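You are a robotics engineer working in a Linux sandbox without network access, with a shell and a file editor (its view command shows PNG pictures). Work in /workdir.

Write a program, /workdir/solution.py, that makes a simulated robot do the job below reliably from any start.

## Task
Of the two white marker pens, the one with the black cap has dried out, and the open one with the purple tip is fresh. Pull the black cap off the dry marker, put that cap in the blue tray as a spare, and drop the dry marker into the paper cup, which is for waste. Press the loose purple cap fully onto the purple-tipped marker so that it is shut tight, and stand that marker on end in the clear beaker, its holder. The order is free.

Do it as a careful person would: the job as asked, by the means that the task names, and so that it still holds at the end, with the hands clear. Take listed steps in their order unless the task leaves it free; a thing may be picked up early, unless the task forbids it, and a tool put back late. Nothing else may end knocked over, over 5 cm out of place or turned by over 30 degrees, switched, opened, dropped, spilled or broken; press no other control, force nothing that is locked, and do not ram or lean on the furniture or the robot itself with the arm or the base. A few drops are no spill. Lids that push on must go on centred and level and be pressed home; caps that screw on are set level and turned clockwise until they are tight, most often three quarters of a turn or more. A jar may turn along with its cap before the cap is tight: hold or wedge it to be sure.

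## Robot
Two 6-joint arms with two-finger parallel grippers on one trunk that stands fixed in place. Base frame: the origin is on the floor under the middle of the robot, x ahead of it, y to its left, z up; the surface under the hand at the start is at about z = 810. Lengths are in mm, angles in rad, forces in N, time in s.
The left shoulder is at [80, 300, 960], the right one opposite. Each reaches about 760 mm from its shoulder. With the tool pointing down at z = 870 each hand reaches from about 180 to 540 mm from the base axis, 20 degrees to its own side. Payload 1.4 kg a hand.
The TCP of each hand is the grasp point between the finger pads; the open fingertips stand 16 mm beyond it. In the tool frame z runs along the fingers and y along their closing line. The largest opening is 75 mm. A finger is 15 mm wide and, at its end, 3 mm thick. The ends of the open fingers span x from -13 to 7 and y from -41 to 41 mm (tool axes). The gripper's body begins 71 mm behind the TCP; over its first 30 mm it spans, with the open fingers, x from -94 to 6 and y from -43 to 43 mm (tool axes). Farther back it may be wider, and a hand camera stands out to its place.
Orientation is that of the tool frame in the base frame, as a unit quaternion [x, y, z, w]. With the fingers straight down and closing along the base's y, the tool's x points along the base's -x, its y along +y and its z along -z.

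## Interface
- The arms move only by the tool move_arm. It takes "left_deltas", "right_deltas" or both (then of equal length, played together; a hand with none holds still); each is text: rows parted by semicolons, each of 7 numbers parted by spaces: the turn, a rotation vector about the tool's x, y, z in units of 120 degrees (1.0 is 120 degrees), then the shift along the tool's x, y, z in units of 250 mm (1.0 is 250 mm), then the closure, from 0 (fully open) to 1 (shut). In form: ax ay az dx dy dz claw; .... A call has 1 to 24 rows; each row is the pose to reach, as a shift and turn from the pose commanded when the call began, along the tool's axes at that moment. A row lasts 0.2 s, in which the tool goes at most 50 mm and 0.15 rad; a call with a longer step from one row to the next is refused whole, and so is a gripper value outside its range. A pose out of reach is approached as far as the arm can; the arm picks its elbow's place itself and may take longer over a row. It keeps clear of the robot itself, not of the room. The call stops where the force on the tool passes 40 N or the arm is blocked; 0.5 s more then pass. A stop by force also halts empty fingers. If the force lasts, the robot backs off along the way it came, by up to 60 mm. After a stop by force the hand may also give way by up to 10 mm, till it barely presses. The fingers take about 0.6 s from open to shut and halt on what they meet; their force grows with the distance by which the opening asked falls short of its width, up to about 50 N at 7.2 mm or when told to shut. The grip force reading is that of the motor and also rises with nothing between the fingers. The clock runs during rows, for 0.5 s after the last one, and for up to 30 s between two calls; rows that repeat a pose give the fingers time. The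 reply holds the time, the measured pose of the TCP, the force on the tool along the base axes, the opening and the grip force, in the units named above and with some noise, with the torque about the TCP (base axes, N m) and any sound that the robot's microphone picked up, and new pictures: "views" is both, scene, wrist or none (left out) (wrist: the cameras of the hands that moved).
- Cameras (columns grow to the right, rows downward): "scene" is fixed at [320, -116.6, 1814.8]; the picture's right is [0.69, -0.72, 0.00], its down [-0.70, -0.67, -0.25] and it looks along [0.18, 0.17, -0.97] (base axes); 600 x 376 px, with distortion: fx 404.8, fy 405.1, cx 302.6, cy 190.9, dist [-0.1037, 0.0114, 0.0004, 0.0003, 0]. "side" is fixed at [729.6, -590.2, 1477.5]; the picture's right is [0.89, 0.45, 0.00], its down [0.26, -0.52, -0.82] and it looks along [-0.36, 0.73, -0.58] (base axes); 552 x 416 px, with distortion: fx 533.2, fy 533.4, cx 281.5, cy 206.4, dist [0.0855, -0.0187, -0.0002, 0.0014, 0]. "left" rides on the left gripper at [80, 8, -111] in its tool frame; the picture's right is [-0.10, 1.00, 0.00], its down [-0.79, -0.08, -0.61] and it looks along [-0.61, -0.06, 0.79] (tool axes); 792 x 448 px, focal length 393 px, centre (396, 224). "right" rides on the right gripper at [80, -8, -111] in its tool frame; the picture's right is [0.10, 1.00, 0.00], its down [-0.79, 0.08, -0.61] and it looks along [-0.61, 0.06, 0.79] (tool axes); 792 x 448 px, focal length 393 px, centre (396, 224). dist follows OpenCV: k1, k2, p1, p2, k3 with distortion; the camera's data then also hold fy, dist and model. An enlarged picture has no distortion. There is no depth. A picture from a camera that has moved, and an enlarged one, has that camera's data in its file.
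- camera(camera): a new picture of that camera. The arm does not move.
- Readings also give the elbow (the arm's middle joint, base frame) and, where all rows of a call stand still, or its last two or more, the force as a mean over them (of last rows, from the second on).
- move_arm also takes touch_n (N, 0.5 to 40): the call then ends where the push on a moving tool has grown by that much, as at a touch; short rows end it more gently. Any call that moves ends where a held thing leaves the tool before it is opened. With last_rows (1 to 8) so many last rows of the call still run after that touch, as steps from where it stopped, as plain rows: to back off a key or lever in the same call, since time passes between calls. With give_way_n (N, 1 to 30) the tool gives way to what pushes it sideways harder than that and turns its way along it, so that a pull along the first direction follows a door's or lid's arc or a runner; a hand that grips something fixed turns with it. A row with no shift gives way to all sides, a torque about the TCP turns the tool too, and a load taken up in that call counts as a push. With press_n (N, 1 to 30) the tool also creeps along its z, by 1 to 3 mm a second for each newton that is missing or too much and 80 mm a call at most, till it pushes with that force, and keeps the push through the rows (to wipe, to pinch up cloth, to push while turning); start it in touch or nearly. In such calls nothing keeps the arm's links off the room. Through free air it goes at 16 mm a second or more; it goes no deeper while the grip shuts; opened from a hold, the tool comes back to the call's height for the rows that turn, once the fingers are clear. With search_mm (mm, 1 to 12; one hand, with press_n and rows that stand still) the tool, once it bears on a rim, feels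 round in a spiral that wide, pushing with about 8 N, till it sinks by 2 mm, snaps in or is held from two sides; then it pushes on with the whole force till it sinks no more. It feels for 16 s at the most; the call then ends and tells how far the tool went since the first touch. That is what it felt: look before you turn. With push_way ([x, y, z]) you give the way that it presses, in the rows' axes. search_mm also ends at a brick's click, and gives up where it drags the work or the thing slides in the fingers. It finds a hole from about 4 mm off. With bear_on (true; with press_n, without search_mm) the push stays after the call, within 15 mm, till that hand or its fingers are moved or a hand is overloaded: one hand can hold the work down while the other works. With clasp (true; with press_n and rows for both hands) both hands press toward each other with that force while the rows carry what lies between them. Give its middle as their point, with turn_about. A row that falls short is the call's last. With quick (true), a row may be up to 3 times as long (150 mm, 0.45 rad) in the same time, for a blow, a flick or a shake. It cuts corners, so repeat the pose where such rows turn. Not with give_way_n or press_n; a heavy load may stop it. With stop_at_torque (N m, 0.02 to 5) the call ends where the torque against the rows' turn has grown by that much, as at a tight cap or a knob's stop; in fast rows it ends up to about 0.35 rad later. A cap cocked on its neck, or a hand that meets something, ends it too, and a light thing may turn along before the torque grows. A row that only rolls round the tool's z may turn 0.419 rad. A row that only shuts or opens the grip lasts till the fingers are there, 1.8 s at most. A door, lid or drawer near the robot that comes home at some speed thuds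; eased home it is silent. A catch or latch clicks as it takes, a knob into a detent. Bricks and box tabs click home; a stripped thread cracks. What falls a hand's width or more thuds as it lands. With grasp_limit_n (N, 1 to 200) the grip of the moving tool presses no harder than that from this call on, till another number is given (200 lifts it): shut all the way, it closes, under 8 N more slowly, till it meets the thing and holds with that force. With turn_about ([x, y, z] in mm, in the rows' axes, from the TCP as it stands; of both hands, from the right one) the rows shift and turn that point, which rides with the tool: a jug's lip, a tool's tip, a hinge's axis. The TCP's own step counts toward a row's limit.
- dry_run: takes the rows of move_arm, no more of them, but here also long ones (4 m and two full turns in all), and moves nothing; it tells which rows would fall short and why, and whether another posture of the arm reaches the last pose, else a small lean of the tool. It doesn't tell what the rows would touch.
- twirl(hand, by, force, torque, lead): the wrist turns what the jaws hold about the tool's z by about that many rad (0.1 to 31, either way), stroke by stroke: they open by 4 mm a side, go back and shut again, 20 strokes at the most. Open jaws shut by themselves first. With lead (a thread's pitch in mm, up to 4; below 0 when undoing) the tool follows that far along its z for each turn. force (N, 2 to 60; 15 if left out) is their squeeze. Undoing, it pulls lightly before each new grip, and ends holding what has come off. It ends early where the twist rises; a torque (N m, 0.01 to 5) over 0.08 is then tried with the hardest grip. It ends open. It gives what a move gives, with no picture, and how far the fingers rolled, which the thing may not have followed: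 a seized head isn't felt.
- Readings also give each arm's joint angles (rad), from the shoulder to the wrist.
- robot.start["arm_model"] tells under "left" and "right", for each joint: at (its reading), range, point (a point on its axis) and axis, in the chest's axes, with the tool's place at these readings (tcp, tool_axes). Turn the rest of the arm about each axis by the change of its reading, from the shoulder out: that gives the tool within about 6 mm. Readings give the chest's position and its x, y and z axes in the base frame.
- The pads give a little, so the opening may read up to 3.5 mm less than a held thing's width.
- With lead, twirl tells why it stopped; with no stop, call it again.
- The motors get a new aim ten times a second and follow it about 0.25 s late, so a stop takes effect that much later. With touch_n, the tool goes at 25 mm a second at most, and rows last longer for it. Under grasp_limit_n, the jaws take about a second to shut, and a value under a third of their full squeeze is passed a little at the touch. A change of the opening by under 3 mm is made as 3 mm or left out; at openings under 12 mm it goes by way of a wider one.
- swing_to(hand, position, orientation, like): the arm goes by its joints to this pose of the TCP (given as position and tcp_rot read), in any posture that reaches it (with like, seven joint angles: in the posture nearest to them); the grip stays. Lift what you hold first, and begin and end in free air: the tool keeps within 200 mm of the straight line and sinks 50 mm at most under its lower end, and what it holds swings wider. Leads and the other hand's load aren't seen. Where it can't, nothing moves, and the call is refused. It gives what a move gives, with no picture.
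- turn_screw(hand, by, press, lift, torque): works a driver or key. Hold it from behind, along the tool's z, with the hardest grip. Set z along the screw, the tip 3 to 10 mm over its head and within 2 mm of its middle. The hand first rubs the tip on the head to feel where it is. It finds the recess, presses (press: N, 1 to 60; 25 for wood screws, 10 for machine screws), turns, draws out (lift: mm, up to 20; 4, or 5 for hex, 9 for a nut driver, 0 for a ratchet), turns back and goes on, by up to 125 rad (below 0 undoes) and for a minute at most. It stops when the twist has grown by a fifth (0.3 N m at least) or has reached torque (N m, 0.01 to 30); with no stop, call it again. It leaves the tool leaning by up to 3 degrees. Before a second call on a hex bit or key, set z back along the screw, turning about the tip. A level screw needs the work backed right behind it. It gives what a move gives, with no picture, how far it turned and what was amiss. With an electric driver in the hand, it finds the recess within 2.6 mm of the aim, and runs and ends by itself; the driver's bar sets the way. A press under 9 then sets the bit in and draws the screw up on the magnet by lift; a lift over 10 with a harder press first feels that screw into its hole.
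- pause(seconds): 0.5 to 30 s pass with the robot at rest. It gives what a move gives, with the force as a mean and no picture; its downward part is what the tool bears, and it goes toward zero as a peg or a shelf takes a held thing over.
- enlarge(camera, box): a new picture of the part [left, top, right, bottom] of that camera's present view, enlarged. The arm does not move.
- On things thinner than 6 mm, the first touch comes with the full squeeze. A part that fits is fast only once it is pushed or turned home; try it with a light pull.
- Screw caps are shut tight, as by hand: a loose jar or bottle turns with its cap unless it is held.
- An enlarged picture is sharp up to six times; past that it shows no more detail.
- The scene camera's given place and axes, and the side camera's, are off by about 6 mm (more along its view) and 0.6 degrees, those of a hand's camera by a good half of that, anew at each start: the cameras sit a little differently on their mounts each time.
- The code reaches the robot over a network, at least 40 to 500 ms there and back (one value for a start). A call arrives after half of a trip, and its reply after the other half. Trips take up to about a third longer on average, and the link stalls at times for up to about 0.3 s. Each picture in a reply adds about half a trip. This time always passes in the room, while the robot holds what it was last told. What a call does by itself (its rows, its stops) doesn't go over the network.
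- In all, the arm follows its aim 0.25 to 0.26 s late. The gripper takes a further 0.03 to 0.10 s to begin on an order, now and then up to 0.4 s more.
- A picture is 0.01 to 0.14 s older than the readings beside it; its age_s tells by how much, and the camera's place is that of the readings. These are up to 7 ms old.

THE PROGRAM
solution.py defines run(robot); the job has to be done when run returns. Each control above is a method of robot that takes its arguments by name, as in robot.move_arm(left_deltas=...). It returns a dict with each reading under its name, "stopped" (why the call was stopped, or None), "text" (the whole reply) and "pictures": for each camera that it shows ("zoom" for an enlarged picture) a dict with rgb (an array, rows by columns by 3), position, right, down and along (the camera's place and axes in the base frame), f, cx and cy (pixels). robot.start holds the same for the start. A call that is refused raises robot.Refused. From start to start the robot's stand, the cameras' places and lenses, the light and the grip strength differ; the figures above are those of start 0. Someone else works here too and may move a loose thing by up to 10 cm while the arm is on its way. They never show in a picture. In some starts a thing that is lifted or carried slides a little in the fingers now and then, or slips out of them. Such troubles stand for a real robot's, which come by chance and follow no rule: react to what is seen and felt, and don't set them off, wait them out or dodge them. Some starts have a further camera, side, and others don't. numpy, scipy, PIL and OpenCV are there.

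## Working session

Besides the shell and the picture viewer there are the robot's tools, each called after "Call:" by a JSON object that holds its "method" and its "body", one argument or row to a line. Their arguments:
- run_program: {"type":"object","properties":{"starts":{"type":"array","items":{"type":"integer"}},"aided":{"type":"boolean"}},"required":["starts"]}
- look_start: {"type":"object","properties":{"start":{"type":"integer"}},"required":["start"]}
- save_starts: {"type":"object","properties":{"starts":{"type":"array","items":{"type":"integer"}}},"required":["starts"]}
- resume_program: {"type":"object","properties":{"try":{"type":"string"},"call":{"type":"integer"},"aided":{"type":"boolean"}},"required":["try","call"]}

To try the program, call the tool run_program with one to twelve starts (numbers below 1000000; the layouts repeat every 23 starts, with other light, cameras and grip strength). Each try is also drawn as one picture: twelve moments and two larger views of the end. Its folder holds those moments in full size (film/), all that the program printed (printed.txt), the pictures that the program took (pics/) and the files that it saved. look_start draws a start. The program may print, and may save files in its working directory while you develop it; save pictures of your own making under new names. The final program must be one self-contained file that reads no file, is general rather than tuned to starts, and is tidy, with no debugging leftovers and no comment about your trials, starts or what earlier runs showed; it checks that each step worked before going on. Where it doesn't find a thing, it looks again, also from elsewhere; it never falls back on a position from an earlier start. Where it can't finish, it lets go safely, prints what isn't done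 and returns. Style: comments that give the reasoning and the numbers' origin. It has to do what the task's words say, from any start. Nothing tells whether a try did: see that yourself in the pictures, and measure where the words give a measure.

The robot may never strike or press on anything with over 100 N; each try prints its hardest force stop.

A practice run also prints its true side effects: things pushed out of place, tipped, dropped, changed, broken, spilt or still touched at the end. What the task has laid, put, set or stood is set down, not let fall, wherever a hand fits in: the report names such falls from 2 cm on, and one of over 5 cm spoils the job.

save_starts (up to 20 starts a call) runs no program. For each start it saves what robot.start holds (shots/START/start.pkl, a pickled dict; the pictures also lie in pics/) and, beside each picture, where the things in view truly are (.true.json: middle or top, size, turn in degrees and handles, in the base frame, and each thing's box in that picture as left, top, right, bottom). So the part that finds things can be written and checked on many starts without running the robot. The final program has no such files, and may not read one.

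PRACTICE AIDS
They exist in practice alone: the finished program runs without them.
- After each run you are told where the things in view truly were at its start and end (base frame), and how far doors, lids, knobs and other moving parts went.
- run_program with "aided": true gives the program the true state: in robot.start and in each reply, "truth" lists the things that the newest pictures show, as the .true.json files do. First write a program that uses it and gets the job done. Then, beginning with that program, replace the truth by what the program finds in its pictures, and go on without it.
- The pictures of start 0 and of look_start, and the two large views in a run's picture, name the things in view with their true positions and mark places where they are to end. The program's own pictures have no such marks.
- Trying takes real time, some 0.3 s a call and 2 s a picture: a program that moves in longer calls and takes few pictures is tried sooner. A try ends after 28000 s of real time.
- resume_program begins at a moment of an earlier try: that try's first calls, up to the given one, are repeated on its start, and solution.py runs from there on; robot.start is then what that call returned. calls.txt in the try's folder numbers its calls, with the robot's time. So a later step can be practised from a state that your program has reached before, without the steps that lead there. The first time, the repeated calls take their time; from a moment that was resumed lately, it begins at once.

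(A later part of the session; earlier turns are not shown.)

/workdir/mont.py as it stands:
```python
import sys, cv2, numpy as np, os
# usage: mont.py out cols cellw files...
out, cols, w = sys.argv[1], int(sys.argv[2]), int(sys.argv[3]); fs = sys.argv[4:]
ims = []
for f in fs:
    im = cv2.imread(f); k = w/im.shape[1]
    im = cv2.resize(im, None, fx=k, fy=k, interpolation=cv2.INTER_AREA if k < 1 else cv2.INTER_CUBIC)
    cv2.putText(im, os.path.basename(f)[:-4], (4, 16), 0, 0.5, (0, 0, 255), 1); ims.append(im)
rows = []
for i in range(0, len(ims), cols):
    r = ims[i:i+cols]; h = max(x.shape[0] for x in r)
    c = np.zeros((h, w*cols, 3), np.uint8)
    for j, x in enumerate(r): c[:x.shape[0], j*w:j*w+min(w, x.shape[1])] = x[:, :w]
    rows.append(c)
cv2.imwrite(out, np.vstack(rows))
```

```bash
cd /workdir && cat src/f_body.py src/g_plan.py
```

```text
# ---------------------------------------------------------------- moving and looking

class Body:
    """The robot's controls in terms of poses, with routes that keep clear of the world."""

    ROOM = 25.0                                   # kept while travelling: camera error plus the arm's lag

    def __init__(self, robot, world):
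        self.robot, self.world = robot, world
        self.left, self.right = self.arms = Arm('left', robot.start), Arm('right', robot.start)
        self.overhead = robot.start['pictures']['scene']
        self.random = np.random.default_rng(0)

    def other(self, arm):
        return self.right if arm is self.left else self.left

    def call(self, control, **arguments):
        try:
            reply = getattr(self.robot, control)(**arguments)
        except self.robot.Refused as refusal:
            raise Setback(f'{control} was refused: {refusal}') from refusal
        for arm in self.arms:
            arm.read(reply)
        return reply

    def recalibrate(self, shift):
        """Move the overhead camera, and all that it has located, into agreement with the arm at work."""
        shift = shift * [1, 1, 0]
        self.overhead = {**self.overhead, 'position': self.overhead['position'] + shift}
        self.world.things = {name: thing.shifted(shift) for name, thing in self.world.things.items()}

    def camera_data(self, camera):
        return self.overhead if camera == 'scene' else getattr(self, camera).eye()

    def picture(self, camera):
        pic = self.call('camera', camera=camera)['pictures'][camera]
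        return {**pic, 'position': self.overhead['position']} if camera == 'scene' else pic

    def enlarged(self, camera, centre, size):
        """An enlarged picture that holds a square of the given size round a place."""
        data = self.camera_data(camera)
        if not in_picture(data, centre):
            raise Setback(f'the {camera} camera does not see the place')
        height, width = data['rgb'].shape[:2]
        right, down, _ = frame(centre - data['position'], data['right']).T
        u = project(data, [centre + (a * right + b * down) * size / 2 for a in (-1, 1) for b in (-1, 1)])
        half = max(np.ptp(u[:, 0]) / width, np.ptp(u[:, 1]) / height, 1 / 6) * np.array([width, height]) / 2
        low, high = np.maximum(u.mean(0) - half, 0), np.minimum(u.mean(0) + half, [width, height])
        pic = self.call('enlarge', camera=camera, box=[int(v) for v in (*low, *high)])['pictures']['zoom']
        return {**pic, 'position': data['position']} if camera == 'scene' else pic

    def close_up(self, camera, centre, size):
        return View(self.enlarged(camera, centre, size), centre, size)

    def blockers(self):
        return joined(*(arm.balls(arm.pose) for arm in self.arms))

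    def play(self, paths):
        """Lead one arm or both through equally long lists of poses."""
        for first in range(0, len(next(iter(paths.values()))), 24):
            parts = {arm: path[first:first + 24] for arm, path in paths.items()}
            reply = self.call('move_arm', **{arm.name + '_deltas': arm.rows(part) for arm, part in parts.items()})
            trouble = reply['stopped'] or ('out of reach' in reply['text'] and 'a pose was out of reach')
            for arm, part in parts.items():
                arm.command = arm.guess_command() if trouble else part[-1]
            if trouble:
                raise Setback(f'a move ended early: {trouble}')

    def glide(self, goals, step=25.0, rest=0):
        """Move the commands of one arm or both in straight lines, by step at most in each row."""
        sizes = [apart(arm.command, goal) for arm, goal in goals.items()]
        count = int(max(max(distance / step, 250 * angle / step) for distance, angle in sizes)) + 1
        self.play({arm: [between(arm.command, goal, min((k + 1) / count, 1)) for k in range(count + rest)]
                   for arm, goal in goals.items()})

    def shift(self, arm, shift, step=25.0):
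        self.glide({arm: shifted(arm.command, shift)}, step)

    def corrected(self, arm, goal, gain=1.0):
        """The command changed by the way from the measured pose to goal, so that it keeps its lead."""
        turn = rot(gain * rotvec(goal[:3, :3] @ arm.pose[:3, :3].T))
        return pose(turn @ arm.command[:3, :3], arm.command[:3, 3] + gain * (goal[:3, 3] - arm.pose[:3, 3]))

    def settle(self, goals, tolerance=1.5):
        """Take up sag and friction until the readings show the goals; only for hands that touch nothing."""
        for _ in range(6):
            off = {arm: self.corrected(arm, goal, 0.7) for arm, goal in goals.items()
                   if np.hypot(*np.multiply(apart(arm.pose, goal), (1, 50))) > tolerance}
            if not off:
                return
            if any(apart(command, goals[arm])[0] > 30 for arm, command in off.items()):
                raise Setback('a hand is held back by something')
            self.glide(off, rest=1)

    def reach(self, goals, step=15.0, tolerance=1.5):
        """A short straight move to where the readings show the goals."""
        self.glide({arm: self.corrected(arm, goal) for arm, goal in goals.items()}, step)
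        self.settle(goals, tolerance)

    def lower(self, arm, distance):
        """Go down by up to distance, till the hand stops following; the push is then about 3 N."""
        floor, stalled = arm.pose[2, 3] - distance, 0
        for _ in range(int(distance / 3) + 4):
            before = arm.pose[2, 3]
            if before < floor + 1 or stalled == 2:
                break
            self.glide({arm: shifted(arm.command, -3 * UP)}, rest=1)
            # Friction can hold the joints back for one step, but hardly for two.
            stalled = stalled + 1 if before - arm.pose[2, 3] < 1.5 else 0

    def grip(self, arm, opening):
        arm.opening = opening
        self.play({arm: [arm.command] * 3})

    def check_grips(self):
        """Notice things that have slipped out: the fingers read 16 to 18 mm on a barrel or cap."""
        lost = [arm for arm in self.arms if arm.held and arm.gap < 11]
        names = ' and the '.join(arm.held.name for arm in lost)
        for arm in lost:
            arm.held = None
        if lost:
            raise Setback(f'the {names} slipped out of the fingers')

    def solid(self, arm, T=None, held=None):
        """Balls that cover an arm and what it holds."""
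        T, held = arm.pose if T is None else T, held or arm.held
        if held:
            return joined(arm.balls(T, 2 * RADIUS), held.placed(held.rod.moved(T)).balls())
        return arm.balls(T, max(arm.gap, arm.opening))

    def route(self, arm, goal):
        """Poses that lead to goal by straight stretches in joint space, round whatever is in the way."""
        chain, partner = arm.chain, self.solid(self.other(arm))
        start, end = arm.angles(arm.command), arm.angles(goal)

        def room(T):
            balls = self.solid(arm, T)
            return min(self.world.clearance(balls), separation(balls, partner))

        def length(a, b):
            # Rows stay well under their limits of 50 mm and 0.15 rad.
            distance, angle = apart(chain.tool_at(a), chain.tool_at(b))
            return max(distance / 28, angle / 0.09, np.abs(a - b).max() / 0.06)

        def stretch(a, b):
            return [chain.tool_at(q) for q in np.linspace(a, b, int(length(a, b)) + 2)[1:]]

        # Near its ends a route need not be roomier than they are.
        ends = [(T, room(T) - 2) for T in (arm.command, goal)]

        def free(T):
            return room(T) >= min(self.ROOM, *(least + 0.15 * apart(T, near)[0] for near, least in ends))

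        tries = [[start, end]]
        for spread in np.linspace(0.05, 0.5, 400):
            shares = np.sort(self.random.uniform(0, 1, self.random.integers(1, 3)))
            vias = [start + t * (end - start) + self.random.normal(0, spread, 6) - [0, spread / 2, 0, 0, 0, 0] for t in shares]
            if all(chain.slack(q) > 0.05 for q in vias):
                tries.append([start, *vias, end])
        for corners in sorted(tries, key=lambda c: sum(np.abs(a - b).sum() for a, b in zip(c, c[1:]))):
            if all(free(chain.tool_at(q)) for q in corners[1:-1]):
                stretches = [stretch(a, b) for a, b in zip(corners, corners[1:])]
                if all(free(T) for poses in stretches for T in poses):
                    return [T for poses in stretches for T in poses + poses[-1:]]
        raise Setback(f'no free way for the {arm.name} arm')

    def travel(self, arm, goal, tolerance=3.0):
        self.play({arm: self.route(arm, goal)})
        self.settle({arm: goal}, tolerance)
        self.check_grips()


# ---------------------------------------------------------------- choosing poses

HOVER = 50.0                      # height over a grasp from which the hand camera sees the thing well
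FINGERTIP = np.array([0.0, 0.0, 16.0])


class Grasp(namedtuple('Grasp', 'arm turn lean spot opening')):
    """A way to take a thing off the desk.

    turn gives the camera's side: its heading for a standing cap, otherwise its angle from the
    thing's axis. spot is the place along the axis that the fingertips go to.
    """

    def pose(self, item):
        target = item.rod.at(self.spot)
        if item.standing:
            R = leaning(heading(self.turn), self.lean)
            return pose(R, target - R @ FINGERTIP)
        R = leaning(rot(self.turn * UP) @ item.rod.axis, self.lean)
        lowest = (self.arm.finger_points(self.opening) @ R[2]).min()
        return pose(R, np.r_[(target - R @ FINGERTIP)[:2], DESK + 1 - lowest])

    def held(self, item):
        """The thing in the tool frame once the fingers have centred it."""
        return item.placed(item.rod.moved(inverse(self.pose(item))))


def plan_grasps(body, item, arms, spots, suits=lambda held: True):
    """The feasible grasps, best first: much room round the hand and in the joints, and a moderate lean."""
    if item.standing:
        styles = itertools.product(np.arange(0, 2 * np.pi, deg(15)), np.radians([20, 30, 40]), [CAP / 2])
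    else:
        styles = itertools.product((0, np.pi), np.radians([-30, -20, -10, 0, 10, 20, 30, 38, 45]), spots)
    found = []
    for (turn, lean, spot), arm, opening in itertools.product(styles, arms, (42, 32)):
        grasp = Grasp(arm, turn, lean, spot, opening)
        T = grasp.pose(item)
        above = shifted(T, HOVER * UP)
        slack = min(arm.chain.margin(T), arm.chain.margin(above))
        if slack < 0.1 or not suits(grasp.held(item)):
            continue
        centres, radii = arm.balls(T, opening)
        tips = np.linalg.norm(centres - T[:3, 3], axis=1) < 45
        # Neighbours are located relative to the thing itself, so the fingertips may pass them closely.
        room = min(body.world.clearance((centres[tips], radii[tips]), [item.name], desk=False) + 8,
                   body.world.clearance((centres[~tips], radii[~tips]), [item.name]),
                   body.world.clearance(arm.balls(above, opening), [item.name]))
        if room > 9:
            ease = abs(lean - deg(30)) if item.standing else abs(lean)
            found.append((min(room, 30) / 20 + min(slack, 0.35) / 0.35 - ease + opening / 40, grasp))
    return [grasp for _, grasp in sorted(found, key=lambda f: -f[0])]


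def far_end(held):
    """A held marker as a Rod whose point is the end that lies farther from the hand, its axis pointing there."""
    start, stop = held.span
    if np.linalg.norm(held.rod.at(stop)) > np.linalg.norm(held.rod.at(start)):
        return Rod(held.rod.at(stop), held.rod.axis)
    return held.rod.reversed(start)


def plan_insertion(body, arm, held, name, near=None):
    """Hand poses that lower a marker end first into the cup or the beaker, or None if there are none.

    The wrist cannot point down from high up, so the marker comes in at a slant and is raised
    upright on the way. With near, only paths that begin about there are wanted.
    """
    vessel, foot = body.world.things[name], far_end(held)
    floor = DESK + FLOORS[name]
    towards = flat(arm.chain.foot - vessel.centre)
    # In the beaker the marker has to stand and be set down; the cup is only for waste.
    slants, fall = ((0, 6), 12) if name == 'beaker' else ((0, 8, 15), 40)
    heights = np.linspace(vessel.centre[2] + 25, floor + 8, 12)
    best, best_score = None, -np.inf
    for swing, roll, first, last in itertools.product((0, -0.6, 0.6), np.arange(12) * np.pi / 6, (0, 15, 30, 45, 60), slants):
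        side = rot(swing * UP) @ towards
        path = []
        for k, height in enumerate(heights):
            slant = deg(last + (first - last) * (1 - k / (len(heights) - 1)) ** 1.5)
            down = -UP * math.cos(slant) - side * math.sin(slant)
            aside = min(max(vessel.centre[2] - height, 0) * math.tan(slant) / 2, 10)
            goal = Rod(np.r_[vessel.centre[:2], height] - aside * side, down)
            path.append(hand_for(foot, goal, rot(roll * down) @ np.cross(UP, side)))
            if arm.chain.margin(path[-1]) < 0.08 or (k == 0 and near is not None and apart(path[0], near)[1] > 0.45):
                break
        else:
            slack = min(map(arm.chain.margin, path))
            score = min(slack, 0.25) / 0.25 - first / 100 - last / 10
            if score + 1.5 < best_score:
                continue
            rooms = [min(body.world.clearance(arm.balls(T, 32), hollow=name),
                         body.world.clearance(held.placed(held.rod.moved(T)).balls(), hollow=name, desk=False)) for T in path]
            count = next((k for k, room in enumerate(rooms) if room < 9), len(path))
            if count and heights[count - 1] - floor - 8 <= fall:
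                score += min(*rooms[:count], 22) / 15 - (heights[count - 1] - heights[-1]) / 15
                if score > best_score:
                    best, best_score = path[:count], score
    return best


def plan_laying(body, arm, held, places, floor, hollow=None):
    """The hand pose that lays a held thing down at one of the places (the first are best), or None."""
    best, best_score = None, -np.inf
    for turn, lean in itertools.product(np.arange(12) * np.pi / 6, np.radians([-38, -25, -12, 0, 12, 22, 30, 40])):
        R = leaning(heading(turn), lean)
        item = held.placed(held.rod.moved(pose(R, np.zeros(3))))
        sunk = min(item.lowest(), (arm.finger_points(32) @ R[2]).min())
        # How far its middle drops once it is let go; a cap may also be stood on its mouth.
        stands = not item.barrel and item.rod.axis[2] > 0.985
        drop = item.centre[2] - sunk - (CAP / 2 if stands else RADIUS)
        if drop > 16:
            continue
        for rank, place in enumerate(places):
            T = pose(R, np.r_[(place - item.centre)[:2], floor - sunk])
            slack = min(arm.chain.margin(T), arm.chain.margin(shifted(T, 95 * UP if hollow else HOVER * UP)))
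            if slack > 0.08:
                centres, radii = arm.balls(T, 32)
                far = np.linalg.norm(centres - T[:3, 3], axis=1) > 60
                room = min(body.world.clearance(joined((centres, radii), item.shifted(T[:3, 3]).balls()), hollow=hollow, desk=False),
                           body.world.clearance((centres[far], radii[far]), hollow=hollow) + 10)
                score = min(room, 40) / 20 + min(slack, 0.25) / 0.25 - drop / 8 - rank / 10
                if room > 18 and score > best_score:
                    best, best_score = T, score
    return best
```

```bash
cd /workdir && cat src/h_couple.py src/i_lookout.py
```

```text
# ---------------------------------------------------------------- a marker in one hand, its cap in the other

FORCE = 30.0                      # push fits take up to about 25 N; a call stops at 40 N
FLEX = 0.7                        # mm per N by which the two arms together give way without their readings showing it


def plan_meeting(body, pen_arm, pen, cap_arm, cap, middle, sense):
    """Poses, by arm, that hold marker and cap on one line, to push (sense 1) or to pull (-1); None if there are none.

    Wanted are room in the joints even under load, room for the hands to spring back, a free sight
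    from above, and a camera on the cap's hand that sees the joint from a second direction.
    """
    above = body.overhead['position']
    lying = [thing.balls()[0] for thing in body.world.things.values() if isinstance(thing, Item)]
    found = []

    def options(arm, held, line, outward, watch):
        e1, e2, _ = frame(line.axis, UP).T
        for roll in np.arange(18) * np.pi / 9 + body.random.uniform(0, np.pi / 9):
            T = hand_for(held.rod, line, math.cos(roll) * e1 + math.sin(roll) * e2)
            q = arm.chain.joints(T)
            if arm.chain.slack(q) < 0.15:
                continue
            strained = arm.strained(q, line.point, -sense * FORCE * outward)
            away = arm.chain.joints(shifted(T, 55 * outward))
            slack = min(map(arm.chain.slack, (q, strained, away)))
            if slack > 0.08:
                balls = arm.balls(T, 2 * RADIUS)
                swept = [body.solid(arm, arm.chain.tool_at(k), held) for k in [q, away] + [strained] * (sense < 0)]
                room = body.world.clearance(joined(*swept))
                if room > 22:
                    yield T, balls, min(slack, 0.3) / 0.3, min(room, 45) / 45, hidden_by(watch, above, balls, 10).mean()

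    for _ in range(150):
        point = middle + body.random.uniform([-25, -80, 60], [50, 80, 190])
        axis = rot(body.random.uniform([-0.35, 0, -0.7], [0.35, 0, 0.7])) @ [0, -pen_arm.side, 0]
        line = Rod(point, axis)
        watch = line.at(np.array([-45, -30, -15, 0, 8]))
        if not in_picture(body.overhead, watch, 25).all():
            continue
        # Another marker in the background would add false edges.
        backdrop = any(hidden_by(centres, above, (watch, np.full(len(watch), 20.0)), 0).any() for centres in lying)
        pens = list(options(pen_arm, pen, line, -axis, watch))
        for one, other in itertools.product(pens, options(cap_arm, cap, line, axis, watch) if pens else []):
            score = min(one[2], other[2]) + min(one[3], other[3]) - abs(axis[2]) / 2 - (point[2] - DESK) / 200
            if sense > 0:
                sights = [np.cross(axis, eye - point) for eye in (above, cap_arm.eye(other[0])['position'])]
                score += 2 * min(math.sin(angle_between(*sights)), 0.9) - 4 * (one[4] + other[4]) - backdrop
            found.append((score, one[:2], other[:2]))
    for _, (pen_pose, pen_balls), (cap_pose, cap_balls) in sorted(found, key=lambda f: -f[0])[:400]:
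        if separation(pen_balls, cap_balls) > 20:
            return {pen_arm: pen_pose, cap_arm: cap_pose}
    return None


class Coupling:
    """Two hands that hold a marker and its cap on one line."""

    def __init__(self, body, pen_arm, cap_arm):
        self.body, self.pen, self.cap = body, pen_arm, cap_arm
        self.errors = {}                          # by camera: where it shows the cap, less where that is thought to be
        self.mark_rest()

    def mark_rest(self):
        """Note the poses, and the commands' lead over them, while the hands bear no load."""
        self.line, self.rest, self.closing = self.cap.carried().rod, self.cap.pose.copy(), self.pen.pose[:3, 1].copy()
        self.lead = {arm: arm.angles(arm.command) - arm.angles(arm.pose) for arm in (self.pen, self.cap)}

    def misfit(self):
        """The gap from shoulder to mouth, and how far the neck's end is off the cap's axis."""
        pen, cap = self.pen.carried().rod, self.cap.carried().rod
        aside = pen.at(NECK) - cap.point
        return (cap.point - pen.point) @ cap.axis, aside - (aside @ cap.axis) * cap.axis

    def gap(self):
        return self.misfit()[0]

    def measure(self):
        """Find from two cameras how the marker lies relative to the cap.

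        Each camera sees both from the same wrong place, so its own error drops out of the difference.
        """
        pen, cap = self.pen.carried().rod, self.cap.carried().rod
        colour, gap = self.cap.held.colour, self.gap()
        front = [Part('white', -40, 0, RADIUS, (), (1,)), Part(colour, 0, NECK - 1, NECK_RADIUS, (), (-1,))]
        rows, shifts, normals, turns, leans = [], [], [], [], []
        for camera in (self.cap.name, 'scene'):
            known, own = camera in self.errors, camera == self.cap.name
            error = self.errors.get(camera, np.zeros(3))
            centres, radii = self.pen.balls(self.pen.pose) if own else self.body.blockers()
            view = self.body.close_up(camera, (pen.at(-35) + cap.at(CAP)) / 2 + error, gap + (110 if known else 135))
            doubt = Doubt(10 if known else 24, None, 4 if own else 1, 0.02, 0.11)
            # The pads hold the cap square to the closing line, which is the turn that the hand's camera would see.
            in_hand = Doubt(4 if known else 14, None, 3, 0.03, 0)
            seen_cap = fit_rod(view, cap_shape(colour), cap.shifted(error), in_hand if own else doubt, (centres + error, radii))
            error = seen_cap.rod.point - cap.point
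            seen_pen = fit_rod(view, front, pen.shifted(error), doubt, (centres + error, radii))
            if min(seen_cap.quality, seen_pen.quality) < 0.35:
                self.errors = {}
                raise Setback(f'the {camera} camera does not show marker and cap clearly')
            self.errors[camera] = error
            sight = unit(seen_cap.rod.point - view.eye)
            normal = unit(np.cross(sight, cap.axis))
            for direction in (normal, 0.5 * np.cross(normal, sight)):       # ends are seen less exactly than sides
                rows.append(direction)
                shifts.append(direction @ (seen_pen.rod.at(NECK) - seen_cap.rod.point))
            normals.append(normal)
            turns.append(normal @ (seen_pen.rod.axis - seen_cap.rod.axis))
            leans.append(normal @ (seen_cap.rod.axis - cap.axis))
        offset = np.linalg.lstsq(rows, shifts, rcond=None)[0]
        turn, lean = np.linalg.lstsq(normals, np.transpose([turns, leans]), rcond=0.2)[0].T
        in_hand = self.errors[self.cap.name]
        cap = Rod(cap.point + in_hand, unit(cap.axis + lean))
        self.errors = {camera: error - in_hand for camera, error in self.errors.items()}
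        axis = unit(cap.axis + turn)
        self.cap.believe(cap)
        self.pen.believe(Rod(cap.point + offset - NECK * axis, axis))

    def pen_pose(self, gap, aside=0.0, tilt=0.0):
        """The pose of the marker's hand that leaves a gap, the neck's end off to one side and the axis tilted."""
        axis = unit(self.line.axis + tilt)
        return hand_for(self.pen.held.rod, Rod(self.line.at(NECK - gap) + aside - NECK * axis, axis), self.closing)

    def drive(self, gap, push, aside=0.0, tilt=0.0, sideways=0.0):
        """Aim at such a pose while the marker presses on the cap with push along the line, plus sideways.

        The joints are springs. Aiming them past their places by torque over stiffness makes equal
        and opposite forces without bending the hands out of line. Returns the gap as read.
        """
        force = push * self.line.axis + sideways
        self.body.glide({arm: arm.chain.tool_at(arm.strained(arm.angles(T), self.line.point, sign * force) + self.lead[arm])
                         for arm, T, sign in ((self.pen, self.pen_pose(gap, aside, tilt), 1), (self.cap, self.rest, -1))},
                        step=12.0, rest=1)
        self.body.check_grips()
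        return self.gap()

    def hold_at(self, gap, aside=0.0, tilt=0.0):
        self.mark_rest()
        self.body.reach({self.pen: self.pen_pose(gap, aside, tilt)}, step=8.0, tolerance=0.9)
        self.body.check_grips()
        self.measure()

    def enter(self, turn):
        """Try to get the neck into the cap, from one side; tells whether it went in.

        The fit is far closer than the arms can aim. So the neck comes in tilted by 8 degrees, which lets
        its leading edge dip into the mouth; slid sideways, that edge meets the wall where the two are centred.
        """
        e1, e2, _ = frame(self.line.axis, UP).T
        leading = math.cos(turn) * e1 + math.sin(turn) * e2
        aside, tilt = -1.8 * leading, -0.14 * leading
        # The felt tip must pass the mouth first, so get on the line while it is still outside.
        for gap in (NIB + 8, NECK + 5):
            for _ in range(3):
                if self.gap() > gap - 4:
                    self.hold_at(gap, aside * (gap < NIB), tilt)
                if np.linalg.norm(self.misfit()[1] - aside * (gap < NIB)) < 2.0:
                    break
        self.mark_rest()
        self.body.reach({self.pen: self.pen_pose(NECK + 2, aside, tilt)}, step=8.0, tolerance=0.9)
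        self.mark_rest()
        self.drive(NECK - 0.5, 0, aside, tilt)
        self.drive(NECK - 1.5, 2, aside, tilt)
        for slide in (1.5, 3.0):
            gap = self.drive(NECK - 3, 2.5, 0.0, tilt, slide * leading)
        for share in (0.6, 0.3, 0.0):
            gap = self.drive(max(gap - 1, 7), 3, 0.0, share * tilt, 3 * share * leading)
        gap = self.drive(max(gap - 1, 0), 4)
        if gap < 5:
            return True
        self.drive(NECK, 0)
        self.drive(NECK + 8, 0)
        self.drive(NIB + 8, 0)
        self.measure()
        return False

    def press(self):
        """Press the cap home with the full force and let up again."""
        gap = self.gap()
        for push in (8, 15, 21, 26, FORCE, FORCE, 15, 0):
            gap = self.drive(min(gap, 3) if push > 15 else min(gap, 3) * (push == 8) - 0.5 * FLEX * push, push)

    def holds(self):
        """Whether the two stay together under 3 N of pull: less than the weakest fit takes, but a loose cap slides off."""
        before = self.gap()
        for _ in range(2):
            gap = self.drive(self.gap(), -3)
        together = gap - before < 3 * FLEX + 7
        self.drive(before if together else gap, 0)
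        return together

    def pull(self):
        """Pull ever harder until the two part, since the hands then spring back by as much as they were loaded."""
        start = gap = self.gap()
        for pull in np.arange(3, FORCE + 3, 2.0):
            gap = self.drive(min(gap, start + FLEX * pull), -pull)
            if gap - start > FLEX * pull + NECK:
                self.drive(max(gap, NIB + 20), 0)
                return True
        self.drive(start + FLEX * 15, -15)
        self.drive(start, 0)
        return False


# ---------------------------------------------------------------- keeping the world up to date

class Lookout:
    """Finds the things on the desk: a rough search in a whole picture, then a fit in an enlarged one."""

    CLEAR = 0.62                                  # quality from which a fit is believed

    def __init__(self, body):
        self.body, self.world = body, body.world
        self.blemishes = None                     # dark spots that were there from the start

    def hidden(self, thing, balls=None):
        """The share of a thing that the arms hide from above."""
        return hidden_by(thing.marks(), self.body.overhead['position'], balls or self.body.blockers(), 12).mean()

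    def survey(self, names, camera='scene', skip=lambda thing: False):
        """Look for the named things. What the arms hide keeps its place; what is not found is forgotten."""
        pic = self.body.picture(camera)
        markers = functools.cache(lambda: marker_candidates(pic))
        for name in names:
            old = self.world.things.get(name)
            if old is not None and (camera != 'scene' or self.hidden(old) > 0.2):
                continue
            colour, _, kind = name.rpartition(' ')
            if kind == 'tray':
                found = [find_tray(pic)]
            elif kind == 'marker':
                found = self.markers(camera, colour, markers, old)
            elif kind == 'cap':
                found = self.caps(camera, colour, pic, old)
            else:
                found = self.vessels(camera, name, pic, old)
            self.world.things.pop(name, None)
            for thing in found:
                if thing is not None and not skip(thing):
                    self.world.things[name] = thing
                    break
        if self.blemishes is None:
            self.blemishes = [project(pic, spot) for spot in spot_candidates(pic, 'black')]

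    def vessel_at(self, camera, name, guess):
        height, radius, foot = VESSELS[name]
        if not in_picture(self.body.camera_data(camera), guess):
            return None
        centre, clarity, warmth = fit_rim(self.body.enlarged(camera, guess, 170), guess, radius)
        # The paper cup is cream inside, while the desk shows through the beaker.
        if clarity > 0.3 and (warmth > 0.06) == (name == 'cup'):
            return Vessel(centre, radius, foot)
        return None

    def vessels(self, camera, name, pic, old):
        if old is not None:
            yield self.vessel_at(camera, name, old.centre)
        for guess in vessel_candidates(pic, VESSELS[name][1], VESSELS[name][0]):
            yield self.vessel_at(camera, name, guess)

    def best_fit(self, camera, items, reach):
        """Of several things that may lie at one place, the one that fits best, if it fits well."""
        if not in_picture(self.body.camera_data(camera), items[0].centre):
            return None
        view = self.body.close_up(camera, items[0].centre, np.ptp(items[0].span) + 2 * reach + 30)
        fits = [(fit_rod(view, item.shape, item.rod, Doubt(reach, UP, 0.3, 0.005, 0.0 if item.standing else 0.14),
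                         self.body.blockers()), item) for item in items]
        fit, item = max(fits, key=lambda pair: pair[0].quality)
        return item.placed(fit.rod) if fit.quality > self.CLEAR else None

    def markers(self, camera, colour, candidates, old):
        if old is not None:
            yield self.best_fit(camera, [old], 10)
        for rod in candidates()[colour]:
            yield self.best_fit(camera, [Item(rod, colour, True, capped) for capped in (True, False)], 12)

    def caps(self, camera, colour, pic, old):
        if old is not None:
            yield self.best_fit(camera, [old], 8)
        marker = self.world.things.get(colour + ' marker')
        for spot in spot_candidates(pic, colour)[:40]:
            u = project(pic, spot)
            if camera == 'scene' and colour == 'black' and any(np.linalg.norm(u - other) < 4 for other in self.blemishes or []):
                continue
            middle = np.r_[spot[:2], DESK + RADIUS]
            rods = [Rod(np.r_[spot[:2], DESK], UP)] + [Rod(middle - CAP / 2 * heading(a), heading(a)) for a in np.arange(12) * np.pi / 12]
            if marker is not None and marker.distance(spot[None])[0] < 2:
                continue
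            yield self.best_fit(camera, [Item(rod, colour, False, True) for rod in rods], 10)

    def sight(self, arm, item):
        """The thing as the hand's camera shows it from close by."""
        view = self.body.close_up(arm.name, item.centre, np.ptp(item.span) + 70)
        fit = fit_rod(view, item.shape, item.rod, Doubt(24, UP, 6, 0.06, 0.11), arm.balls(arm.pose))
        if fit.quality < 0.45:
            raise Setback(f'the {item.name} is no longer where it was')
        return item.placed(fit.rod)
```

```bash
cd /workdir && cat src/j_job.py dev/dbg.py; ls dev; cat runs/015_start0/trace.txt
```

```text
# ---------------------------------------------------------------- the job

HOMES = {'purple marker': 'beaker', 'black cap': 'tray', 'black marker': 'cup'}


class Job:
    """Looks, takes the step that is due, and looks again, so that a setback only costs a round."""

    def __init__(self, robot):
        self.world = World()
        self.body = Body(robot, self.world)
        self.lookout = Lookout(self.body)
        self.done = set()                         # names of the things that are in their homes
        self.tight = False                        # whether the purple cap has been pressed home and tried
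        self.middle = None                        # a place on the desk that both arms reach

    # ---- getting out of the way

    def park(self, arm):
        """Swing an arm out to its side, where it hides nothing on the desk from above."""
        out = heading(arm.side * deg(60))
        goal = pose(leaning(-out, deg(10)), np.r_[(arm.chain.foot + 240 * out)[:2], 975])
        if apart(arm.pose, goal)[0] > 40:
            self.body.travel(arm, goal, tolerance=40)

    def stand_by(self, arm, needed=None):
        """Make way for the other arm. A hand that holds something waits low over the desk, in case that slips out."""
        if not arm.held:
            return self.park(arm)
        if needed is not None and separation(self.body.solid(arm), needed) > 70:
            return None
        options = []
        for y, z, turn, lean in itertools.product((200, 250, 300, 350), (890, 925, 960), (-1, -0.5, 0, 0.5, 1), (10, 30, 50)):
            place = np.array([self.middle[0] - 25, arm.side * y, z])
            T = pose(leaning(rot(turn * UP) @ (arm.chain.foot - place), deg(lean)), place)
            if arm.chain.margin(T) > 0.15:
                balls = self.body.solid(arm, T)
                room = min(self.world.clearance(balls), 40)
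                if needed is not None:
                    room = min(room, separation(balls, needed) - 25)
                options.append((room - z / 6 - 8 * apart(arm.pose, T)[1], T))
        return self.body.travel(arm, max(options, key=lambda option: option[0])[1], tolerance=8)

    def back_off(self, arm, distance, directions):
        """Go straight by the one of the directions that leaves most room."""
        def merit(direction):
            T = shifted(arm.command, distance * direction)
            return min(arm.chain.margin(T), 0.06) * 1000 + min(self.world.clearance(arm.balls(T)), 25)

        self.body.shift(arm, distance * max(map(unit, directions), key=merit), step=15)

    def let_go(self, arm, directions):
        self.body.grip(arm, 32)
        arm.held = None
        self.back_off(arm, 55, directions)

    # ---- single things

    def pick(self, item, grasp):
        body, arm = self.body, grasp.arm
        above = shifted(grasp.pose(item), HOVER * UP)
        self.stand_by(body.other(arm), joined(arm.balls(above), arm.balls(grasp.pose(item))))
        arm.opening = grasp.opening
        body.travel(arm, above)
        try:
            for height in (25, 0):
                seen = self.lookout.sight(arm, item)
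                # The overhead camera is off by up to 20 mm, and by the same for all things.
                body.recalibrate(seen.rod.at(grasp.spot) - item.rod.at(grasp.spot))
                item = self.world.things[item.name]
                if not item.standing:
                    axis = flat(seen.rod.axis)
                    item = item.placed(Rod(item.rod.at(grasp.spot) - grasp.spot * axis, axis))
                goal = grasp.pose(item)
                body.reach({arm: shifted(goal, (height or 8 * (not item.standing)) * UP)}, tolerance=2)
            if not item.standing:
                body.lower(arm, 15)
                if arm.pose[2, 3] > goal[2, 3] + 9:
                    raise Setback(f'the fingers landed on the {item.name}')
            body.grip(arm, 0)
            if not 13 < arm.gap < 21:
                body.grip(arm, grasp.opening)
                raise Setback(f'the fingers missed the {item.name}')
            arm.held = grasp.held(item)
        finally:
            self.world.things.pop(item.name)
            body.shift(arm, (above[2, 3] + 10 - arm.command[2, 3]) * UP, step=15)
        body.check_grips()

    def lay_down(self, arm, goal, height):
        """Lower the hand from over goal until the thing or a finger touches, and let go."""
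        self.body.reach({arm: shifted(goal, 12 * UP)}, tolerance=4)
        self.body.lower(arm, 22)
        self.body.check_grips()
        self.body.grip(arm, 32)
        arm.held = None
        self.body.shift(arm, height * UP, step=15)

    def put_aside(self, arm):
        """Lay what a hand holds on a free part of the desk that both arms reach."""
        places = [self.middle + [x, y, 0] for y in (0, 40, -40, 80, -80, 130, -130) for x in (0, 40)]
        goal = plan_laying(self.body, arm, arm.held, places, DESK)
        if goal is None:
            raise Setback(f'no place to lay the {arm.held.name}')
        self.stand_by(self.body.other(arm), arm.balls(goal))
        self.body.travel(arm, shifted(goal, HOVER * UP))
        self.lay_down(arm, goal, HOVER + 10)

    def plan_delivery(self, arm, held):
        """The poses by which a hand brings a thing into its home, from over it to down in it, or None."""
        home = HOMES[held.name]
        if home != 'tray':
            return plan_insertion(self.body, arm, held, home)
        tray = self.world.things[home]
        towards = flat(arm.chain.foot - tray.centre)
        goal = plan_laying(self.body, arm, held, [tray.centre + d * towards for d in (0, 20, 40)], DESK + FLOORS[home], home)
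        return None if goal is None else [shifted(goal, 95 * UP), goal]

    def locate_held(self, arm):
        """Check from above how a held marker hangs, and where the arm really is."""
        item = arm.carried()
        view = self.body.close_up('scene', item.centre, 190)
        fit = fit_rod(view, item.shape, item.rod, Doubt(20, None, 1, 0.03, 0.16), self.body.blockers())
        if fit.quality > 0.55:
            grip = (arm.pose[:3, 3] - item.rod.point) @ item.rod.axis
            error = (fit.rod.at(grip) - item.rod.at(grip)) * [1, 1, 0]
            self.body.recalibrate(-error)
            arm.believe(fit.rod.shifted(-error))

    def confirm(self, arm, name):
        """Make sure that a vessel still stands where it did, drawing the hand aside if that hides it."""
        vessel = self.world.things[name]
        if self.lookout.hidden(vessel) > 0.25:
            poses = [shifted(arm.pose, d * heading(a)) for d in (50, 90, 130, 170) for a in np.arange(8) * np.pi / 4]
            for T in poses:
                if (arm.chain.margin(T) > 0.1 and self.lookout.hidden(vessel, arm.balls(T)) < 0.2
                        and self.world.clearance(self.body.solid(arm, T)) > 20):
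                    self.body.travel(arm, T, tolerance=20)
                    break
        seen = self.lookout.vessel_at('scene', name, vessel.centre)
        if seen is None:
            del self.world.things[name]
            raise Setback(f'the {name} is no longer where it was')
        self.world.things[name] = seen

    def deliver(self, arm):
        body, name = self.body, arm.held.name
        home = HOMES[name]
        path = self.plan_delivery(arm, arm.held)
        if path is None:
            return self.put_aside(arm)            # for the other arm, or for a better grasp
        self.stand_by(body.other(arm), joined(arm.balls(path[0]), arm.balls(path[-1])))
        body.travel(arm, path[0])
        if home == 'tray':
            self.lay_down(arm, path[-1], 100)
        else:
            self.locate_held(arm)
            self.confirm(arm, home)
            path = plan_insertion(body, arm, arm.held, home, path[0])
            if path is None:
                raise Setback(f'no way into the {home}')
            body.travel(arm, path[0])
            for first in range(1, len(path), 4):
                part = path[first:first + 4]
                body.play({arm: [body.corrected(arm, between(A, B, t)) for A, B in zip(path[first - 1:], part) for t in (0.5, 1)]})
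                body.settle({arm: part[-1]}, 4)
            body.lower(arm, 22 if home == 'beaker' else 6)
            body.check_grips()
            back = -arm.pose[:3, 2]
            self.let_go(arm, [UP + back, UP, back])
        self.done.add(name)
        return None

    # ---- marker and cap together

    def shut(self, pen_arm, cap_arm):
        """Put the cap that one hand holds on the marker in the other."""
        poses = plan_meeting(self.body, pen_arm, pen_arm.held, cap_arm, cap_arm.held, self.middle, 1)
        if poses is None:
            return self.put_aside(cap_arm)
        start = shifted(poses[pen_arm], -55 * cap_arm.carried(poses[cap_arm]).rod.axis)
        self.stand_by(cap_arm, self.body.solid(pen_arm, start))
        self.body.travel(pen_arm, start)
        self.body.travel(cap_arm, poses[cap_arm])
        coupling = Coupling(self.body, pen_arm, cap_arm)
        coupling.measure()
        for turn in np.arange(5) * 2.4:
            if coupling.enter(turn):
                coupling.press()
                if coupling.holds():
                    coupling.press()
                    self.tight = True
                    return self.hand_over(pen_arm, cap_arm)
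        raise Setback('the purple cap did not go on')

    def hand_over(self, giver, keeper):
        """Leave a capped marker that both hands hold to one of them."""
        keeper.held = keeper.held._replace(barrel=True, capped=True)
        self.let_go(giver, [-giver.pose[:3, 2]])

    def take_barrel(self, cap_arm, sense):
        """With the free hand, take the barrel of a marker that hangs by its cap."""
        body, pen_arm = self.body, self.body.other(cap_arm)
        whole = cap_arm.held
        cap = whole._replace(barrel=False)
        for slant in np.radians([60, 45, 75, 30]):
            axis = np.array([math.sin(slant), 0, math.cos(slant)])
            pen = whole._replace(rod=Rod([-3, 0, 2] + (BARREL - 18) * axis, axis), capped=sense > 0)
            if slant == deg(30) or self.plan_delivery(pen_arm, pen):
                poses = plan_meeting(body, pen_arm, pen, cap_arm, cap, self.middle, sense)
                if poses:
                    break
        else:
            raise Setback('the hands have no place to meet')
        body.travel(cap_arm, poses[cap_arm])
        line, closing = cap_arm.carried().rod, poses[pen_arm][:3, 1]
        pen_arm.opening = 50
        body.travel(pen_arm, hand_for(pen.rod, line.shifted(-50 * line.axis), closing))
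        barrel = [Part('white', -BARREL, -10, RADIUS, (-1,), ())]
        for distance in (25, 0):
            view = body.close_up(pen_arm.name, line.at(-55), 150)
            fit = fit_rod(view, barrel, line, Doubt(20, None, 6, 0.03, 0.11), body.blockers())
            if fit.quality < 0.45:
                raise Setback(f'the barrel of the {whole.name} is not where it should be')
            line = fit.rod
            body.reach({pen_arm: hand_for(pen.rod, line.shifted(-distance * line.axis), closing)}, tolerance=2)
        body.check_grips()
        body.grip(pen_arm, 0)
        if not 13 < pen_arm.gap < 21:
            self.let_go(pen_arm, [-line.axis])
            raise Setback(f'the fingers missed the barrel of the {whole.name}')
        pen_arm.held, cap_arm.held = pen, cap
        return Coupling(body, pen_arm, cap_arm)

    def uncap(self, cap_arm):
        coupling = self.take_barrel(cap_arm, -1)
        pen = coupling.pen.held
        coupling.pen.believe(cap_arm.carried().rod)
        parted = coupling.pull()
        coupling.pen.held = pen
        if not parted:
            self.hand_over(coupling.pen, cap_arm)
            raise Setback('the black cap did not come off')

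    # ---- what to do next

    def holder(self, name):
        return next((arm for arm in self.body.arms if arm.held and arm.held.name == name), None)

    def known(self, name):
        return self.holder(name).held if self.holder(name) else self.world.things.get(name)

    def wanted(self):
        """The things that should be found on the desk."""
        names = ['cup', 'beaker', 'tray', 'black marker', 'purple marker']
        for colour in ('black', 'purple'):
            marker = self.known(colour + ' marker')
            if not (marker and marker.capped) and not (colour == 'purple' and 'purple marker' in self.done):
                names.append(colour + ' cap')
        return [name for name in names if name not in self.done and not self.holder(name)]

    def look(self):
        self.lookout.survey([name for name in self.wanted() if not name.endswith('cap')])
        self.lookout.survey([name for name in self.wanted() if name.endswith('cap')])
        things = self.world.things
        self.world.back = max(thing.marks()[:, 0].max() for thing in things.values()) + 45
        if self.middle is None:
            self.middle = np.r_[np.mean([thing.centre[0] for thing in things.values() if isinstance(thing, Item)]) - 10, 10, DESK]

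    def nearer_arm(self, name):
        return min(self.body.arms, key=lambda arm: np.linalg.norm(arm.chain.foot - self.world.things[name].centre))

    def step(self):
        things = self.world.things
        for arm in self.body.arms:
            held = arm.held
            if held and (held.name == 'black cap' or held.barrel and held.capped == (held.colour == 'purple')):
                return self.deliver(arm)
        if 'purple marker' not in self.done:
            cap_arm = self.holder('purple cap') or self.nearer_arm('beaker')
            pen_arm = self.body.other(cap_arm)
            if not cap_arm.held:
                return self.pick(things['purple cap'], plan_grasps(self.body, things['purple cap'], [cap_arm], [30])[0])
            if not pen_arm.held:
                return self.pick(things['purple marker'], plan_grasps(self.body, things['purple marker'], [pen_arm], [-68, -55, -42])[0])
            return self.shut(pen_arm, cap_arm)
        arm = self.nearer_arm('tray')
        if not arm.held:
            return self.pick(things['black marker'], plan_grasps(self.body, things['black marker'], [arm], [24])[0])
        return self.uncap(arm)

    def work(self):
        self.body.glide({arm: shifted(arm.command, 80 * UP) for arm in self.body.arms})
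        for arm in self.body.arms:
            self.park(arm)
        for _ in range(14):
            if self.done == set(HOMES):
                break
            try:
                self.look()
                self.step()
            except Setback as setback:
                print('Setback:', setback)
                break
        for arm in self.body.arms:
            self.park(arm)


def run(robot):
    Job(robot).work()
import pickle
np.set_printoptions(precision=2, suppress=True, linewidth=170)
SHOTS = []
_fit, _keep, _LAST = fit_rod, Outline.keep, {}
def _keep2(self, mask): _keep(self, mask); _LAST['o'] = self
Outline.keep = _keep2
def fit_rod(view, shape, guess, doubt, blockers=None):
    _LAST['o'] = None
    fit = _fit(view, shape, guess, doubt, blockers); size = 320
    if not hasattr(view, 'drawn'):
        view.drawn = cv2.resize(np.clip(view.rgb, 0, 255).astype(np.uint8), (size, size), interpolation=cv2.INTER_AREA); view.n = len(SHOTS); view.k = 0; SHOTS.append(1)
    im = view.drawn; k = size / view.rgb.shape[0]; c = [(0, 255, 0), (255, 0, 0), (0, 160, 255), (255, 200, 0)][view.k % 4]
    if _LAST['o'] is not None:
        for u in view.pixels(_LAST['o'].points(fit.rod)):
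            cv2.circle(im, tuple((((u + .5) * k - .5) * 16).astype(int).tolist()), 8, c, -1, cv2.LINE_AA, 4)
    cv2.putText(im, '%.2f' % fit.quality, (2 + 45 * view.k, size - 6), 0, .5, c, 1); view.k += 1
    cv2.imwrite('fit%03d.png' % view.n, im[:, :, ::-1])
    return fit
def prepare(robot):
    pics = robot.start.setdefault('pictures', {})
    for c in ('scene', 'left', 'right'):
        if c not in pics: pics[c] = robot.camera(camera=c)['pictures'][c]

import time, builtins
TRACE = open('trace.txt', 'w'); CALLS = [0]; T0 = time.time(); TRUTH = {}
def log(*a): builtins.print('[%d %.0fs]' % (CALLS[0], time.time() - T0), *a, file=TRACE, flush=True)
def print(*a): builtins.print('[%d]' % CALLS[0], *a); log('PRINT', *a)
_call = Body.call
def _call2(self, control, **kw):
    CALLS[0] += 1
    r = _call(self, control, **kw)
    odd = [l for l in r['text'].split('\n') if not l.startswith(('left', 'right', 'clock', 'chest')) and l.strip() and 'picture' not in l]
    if control == 'move_arm' and (odd or r['stopped']): log('  TEXT', r['stopped'], odd)
    if r.get('truth'): TRUTH['t'] = r['truth']
    return r
Body.call = _call2
def brief(x):
    if isinstance(x, Arm): return x.name
    if isinstance(x, Item): return '%s%s %s %s' % (x.name, '+' if x.capped and x.barrel else '', x.rod.point.round(1), x.rod.axis.round(2))
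    if isinstance(x, Grasp): return 'grasp(%s turn %.0f lean %.0f s %.0f o %d)' % (x.arm.name, np.degrees(x.turn), np.degrees(x.lean), x.spot, x.opening)
    if isinstance(x, Vessel): return str(x.centre.round(1))
    if isinstance(x, Tray): return '%s %s' % (x.centre.round(), x.half.round())
    if isinstance(x, np.ndarray): return ('T%s z%s x%s' % (x[:3, 3].round(1), x[:3, 2].round(2), x[:3, 0].round(2))) if x.shape == (4, 4) else str(x.round(2)) if x.size < 7 else '..'
    if isinstance(x, float): return '%.2f' % x
    if isinstance(x, (str, int, bool, type(None))): return str(x)
    if isinstance(x, dict): return ' '.join('%s:%s' % (brief(k), brief(v)) for k, v in x.items())
    if isinstance(x, list) and x: return '[%d: %s .. %s]' % (len(x), brief(x[0]), brief(x[-1]))
    return ''
DEPTH = [0]
def traced(owner, name, after=None):
    f = owner[name] if isinstance(owner, dict) else getattr(owner, name)
    def g(*a, **k):
        pad = '  ' * DEPTH[0]; head = name + ' ' + ' '.join(filter(None, map(brief, a)))
        if isinstance(a[0], Job): log(pad + head); head = '/' + name
        DEPTH[0] += 1
        try: r = f(*a, **k)
        except Setback as e: log(pad + head, '!!', e); raise
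        finally: DEPTH[0] -= 1
        if head[0] != '/' or after: log(pad + head, '->', brief(r), after(*a) if after else '')
        return r
    if isinstance(owner, dict): owner[name] = g
    else: setattr(owner, name, g)
for n in ('pick', 'deliver', 'put_aside', 'shut', 'uncap', 'take_barrel', 'stand_by', 'locate_held', 'confirm', 'hand_over'): traced(Job, n)
traced(Job, 'look', lambda j: brief(j.world.things) + ' fit#%d' % len(SHOTS))
for n in ('plan_grasps', 'plan_insertion', 'plan_laying', 'plan_meeting'): traced(globals(), n)
traced(Body, 'travel', lambda b, a, T, *_: 'off %.1f' % apart(a.pose, T)[0]); traced(Body, 'recalibrate')
traced(Body, 'lower', lambda b, a, d: '%s lag %s F %s' % (a.pose[:3, 3], (a.pose - a.command)[:3, 3], a.load[:3]))
traced(Body, 'grip', lambda b, a, o: '%s %s' % (a.gap, a.pose[:3, 3]))
traced(Lookout, 'sight', lambda *a: 'fit#%d' % (len(SHOTS) - 1))
traced(Coupling, 'measure', lambda c: 'gap %.1f aside %s angle %.1f fit#%d' % (*c.misfit(), np.degrees(angle_between(c.pen.carried().rod.axis, c.cap.carried().rod.axis)), len(SHOTS) - 1))
traced(Coupling, 'drive', lambda c, *a: 'aside %s ang %.1f F %s %s' % (c.misfit()[1].round(1), np.degrees(angle_between(c.pen.carried().rod.axis, c.cap.carried().rod.axis)), c.pen.load[:3], c.cap.load[:3]))
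for n in ('enter', 'holds', 'pull'): traced(Coupling, n)
_rim = fit_rim
def fit_rim(pic, guess, radius):
    r = _rim(pic, guess, radius); log('      rim', radius, r[0], 'clarity %.2f warmth %.2f' % r[1:]); return r
base.py
cam.py
dbg.py
exp1.py
exp10.py
exp2.py
exp3.py
exp4.py
exp5.py
exp6.py
exp7.py
exp8.py
exp9.py
feas.py
mot.py
res12.py
show.py
t_crops.py
t_fit.py
t_kin.py
t_stiff.py
t_survey.py
[2 7s] travel left T[180.  507.7 975. ] z[ 0.09  0.15 -0.98] x[-0.49 -0.85 -0.17] -> None off 1.0
[3 12s] travel right T[ 180.  -507.9  975. ] z[ 0.09 -0.15 -0.98] x[-0.49  0.85 -0.17] -> None off 1.1
[3 12s] look 
[5 13s]       rim 44.0 [614. 101. 922.] clarity 0.72 warmth 0.15
[6 14s]       rim 50.0 [ 554. -179.  940.] clarity 0.67 warmth 0.01
[10 24s] /look -> None cup:[614. 101. 922.] beaker:[ 554. -179.  940.] tray:[546. 425. 880.] [ 88. 130.] black marker:black marker+ [464.7 122.3 819. ] [-0.01 -1.    0.  ] purple marker:purple marker [ 493.7 -127.9  819. ] [-0. -1.  0.] purple cap:purple cap [454.5  63.  810. ] [ 0. -0.  1.] fit#3
[10 24s] plan_grasps purple cap [454.5  63.  810. ] [ 0. -0.  1.] [1: right .. right] [1: 30 .. 30] -> [46: grasp(right turn 240 lean 30 s 22 o 42) .. grasp(right turn 195 lean 20 s 22 o 32)] 
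[10 24s] pick purple cap [454.5  63.  810. ] [ 0. -0.  1.] grasp(right turn 240 lean 30 s 22 o 42)
[10 24s]   stand_by left
[14 37s]   travel right T[450.5  56.1 895.3] z[ 0.25  0.43 -0.87] x[-0.43 -0.75 -0.5 ] -> None off 1.8
[15 38s]   sight right purple cap [454.5  63.  810. ] [ 0. -0.  1.] -> purple cap [462.   76.8 810.9] [0.02 0.02 1.  ] fit#3
[15 38s]   recalibrate [ 7.97 14.2   0.95] -> None 
[17 40s]   sight right purple cap [462.5  77.2 810. ] [ 0. -0.  1.] -> purple cap [461.3  75.1 812.4] [0.02 0.02 1.  ] fit#4
[17 40s]   recalibrate [-0.76 -1.7   2.37] -> None 
[24 49s]   grip right 0 -> None 16.8 [459.   70.2 846.9]
[25 52s] look 
[27 53s]       rim 44.0 [621.21 113.51 922.  ] clarity 0.74 warmth 0.15
[28 54s]       rim 50.0 [ 566.21 -153.49  940.  ] clarity 0.07 warmth 0.01
[29 55s]       rim 50.0 [ 586. -119.  940.] clarity 0.65 warmth 0.00
[31 57s] /look -> None black marker:black marker+ [471.9 134.8 819. ] [-0.01 -1.    0.  ] cup:[621.2 113.5 922. ] beaker:[ 586. -119.  940.] tray:[554. 438. 880.] [130.  90.] purple marker:purple marker [ 501.  -115.4  819. ] [-0. -1.  0.] fit#6
[31 57s] plan_grasps purple marker [ 501.  -115.4  819. ] [-0. -1.  0.] [1: left .. left] [3: -68 .. -42] -> [1: grasp(left turn 180 lean 45 s -68 o 32) .. grasp(left turn 180 lean 45 s -68 o 32)] 
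[31 57s] pick purple marker [ 501.  -115.4  819. ] [-0. -1.  0.] grasp(left turn 180 lean 45 s -68 o 32)
[31 57s]   stand_by right
[33 70s]     travel right T[ 436.1 -300.   890. ] z[ 0.27  0.42 -0.87] x[-0.47 -0.73 -0.5 ] -> None off 3.9
[36 89s]   travel left T[501.3 -36.1 877.3] z[-0.   -0.71 -0.71] x[ 0.    0.71 -0.71] -> None off 2.0
[37 90s]   sight left purple marker [ 501.  -115.4  819. ] [-0. -1.  0.] !! the purple marker is no longer where it was
[38 92s] /pick !! the purple marker is no longer where it was
[38 92s] PRINT Setback: the purple marker is no longer where it was
[40 111s] travel left T[180.  507.7 975. ] z[ 0.09  0.15 -0.98] x[-0.49 -0.85 -0.17] -> None off 4.6
[41 123s] travel right T[ 180.  -507.9  975. ] z[ 0.09 -0.15 -0.98] x[-0.49  0.85 -0.17] -> None off 3.1
```

```bash
cd /workdir && python mont.py v/m.png 2 700 start0/pics/000_scene.png start0/pics/000_side.png runs/015_start0/fit006.png runs/015_start0/fit005.png; ls runs/015_start0/pics; cat dev/res12.py | head -40
```

```text
000_left.json
000_left.png
000_right.json
000_right.png
000_scene.json
000_scene.png
000_side.json
000_side.png
005_scene.json
005_scene.png
006_zoom.json
006_zoom.png
007_zoom.json
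007_zoom.png
008_zoom.json
008_zoom.png
009_zoom.json
009_zoom.png
010_scene.json
010_scene.png
011_zoom.json
011_zoom.png
018_zoom.json
018_zoom.png
020_zoom.json
020_zoom.png
030_scene.json
030_scene.png
031_zoom.json
031_zoom.png
032_zoom.json
032_zoom.png
033_zoom.json
033_zoom.png
034_zoom.json
034_zoom.png
035_scene.json
035_scene.png
043_zoom.json
043_zoom.png
def resume(robot):
    prepare(robot); w = true_world(); b = Body(robot, w); L, R = b.arms
    for a in b.arms: a.opening = 0
    L.held = Item(Rod(np.array([-50.55, -3.99, 51.97]), unit([-0.78, 0.02, 0.63])), 'purple', True, False)
    R.held = Item(Rod(np.array([5.09, -1.9, 28.31]), unit([-0.5, 0, -0.86])), 'purple', False, True)
    M = np.array([[-0.08, 1., 0.06, 437.66], [0.82, 0.1, -0.56, 148.49], [-0.57, 0.01, -0.82, 1000.21]]); L.command = pose(frame(M[:, 2], M[:, 0]), M[:, 3])
    M = np.array([[-0.93, -0.01, 0.37, 436.49], [0.37, 0., 0.93, 33.21], [-0.01, 1., -0., 992.]]); R.command = pose(frame(M[:, 2], M[:, 0]), M[:, 3])
    return b, L, R, Coupling(b, L, R)
```

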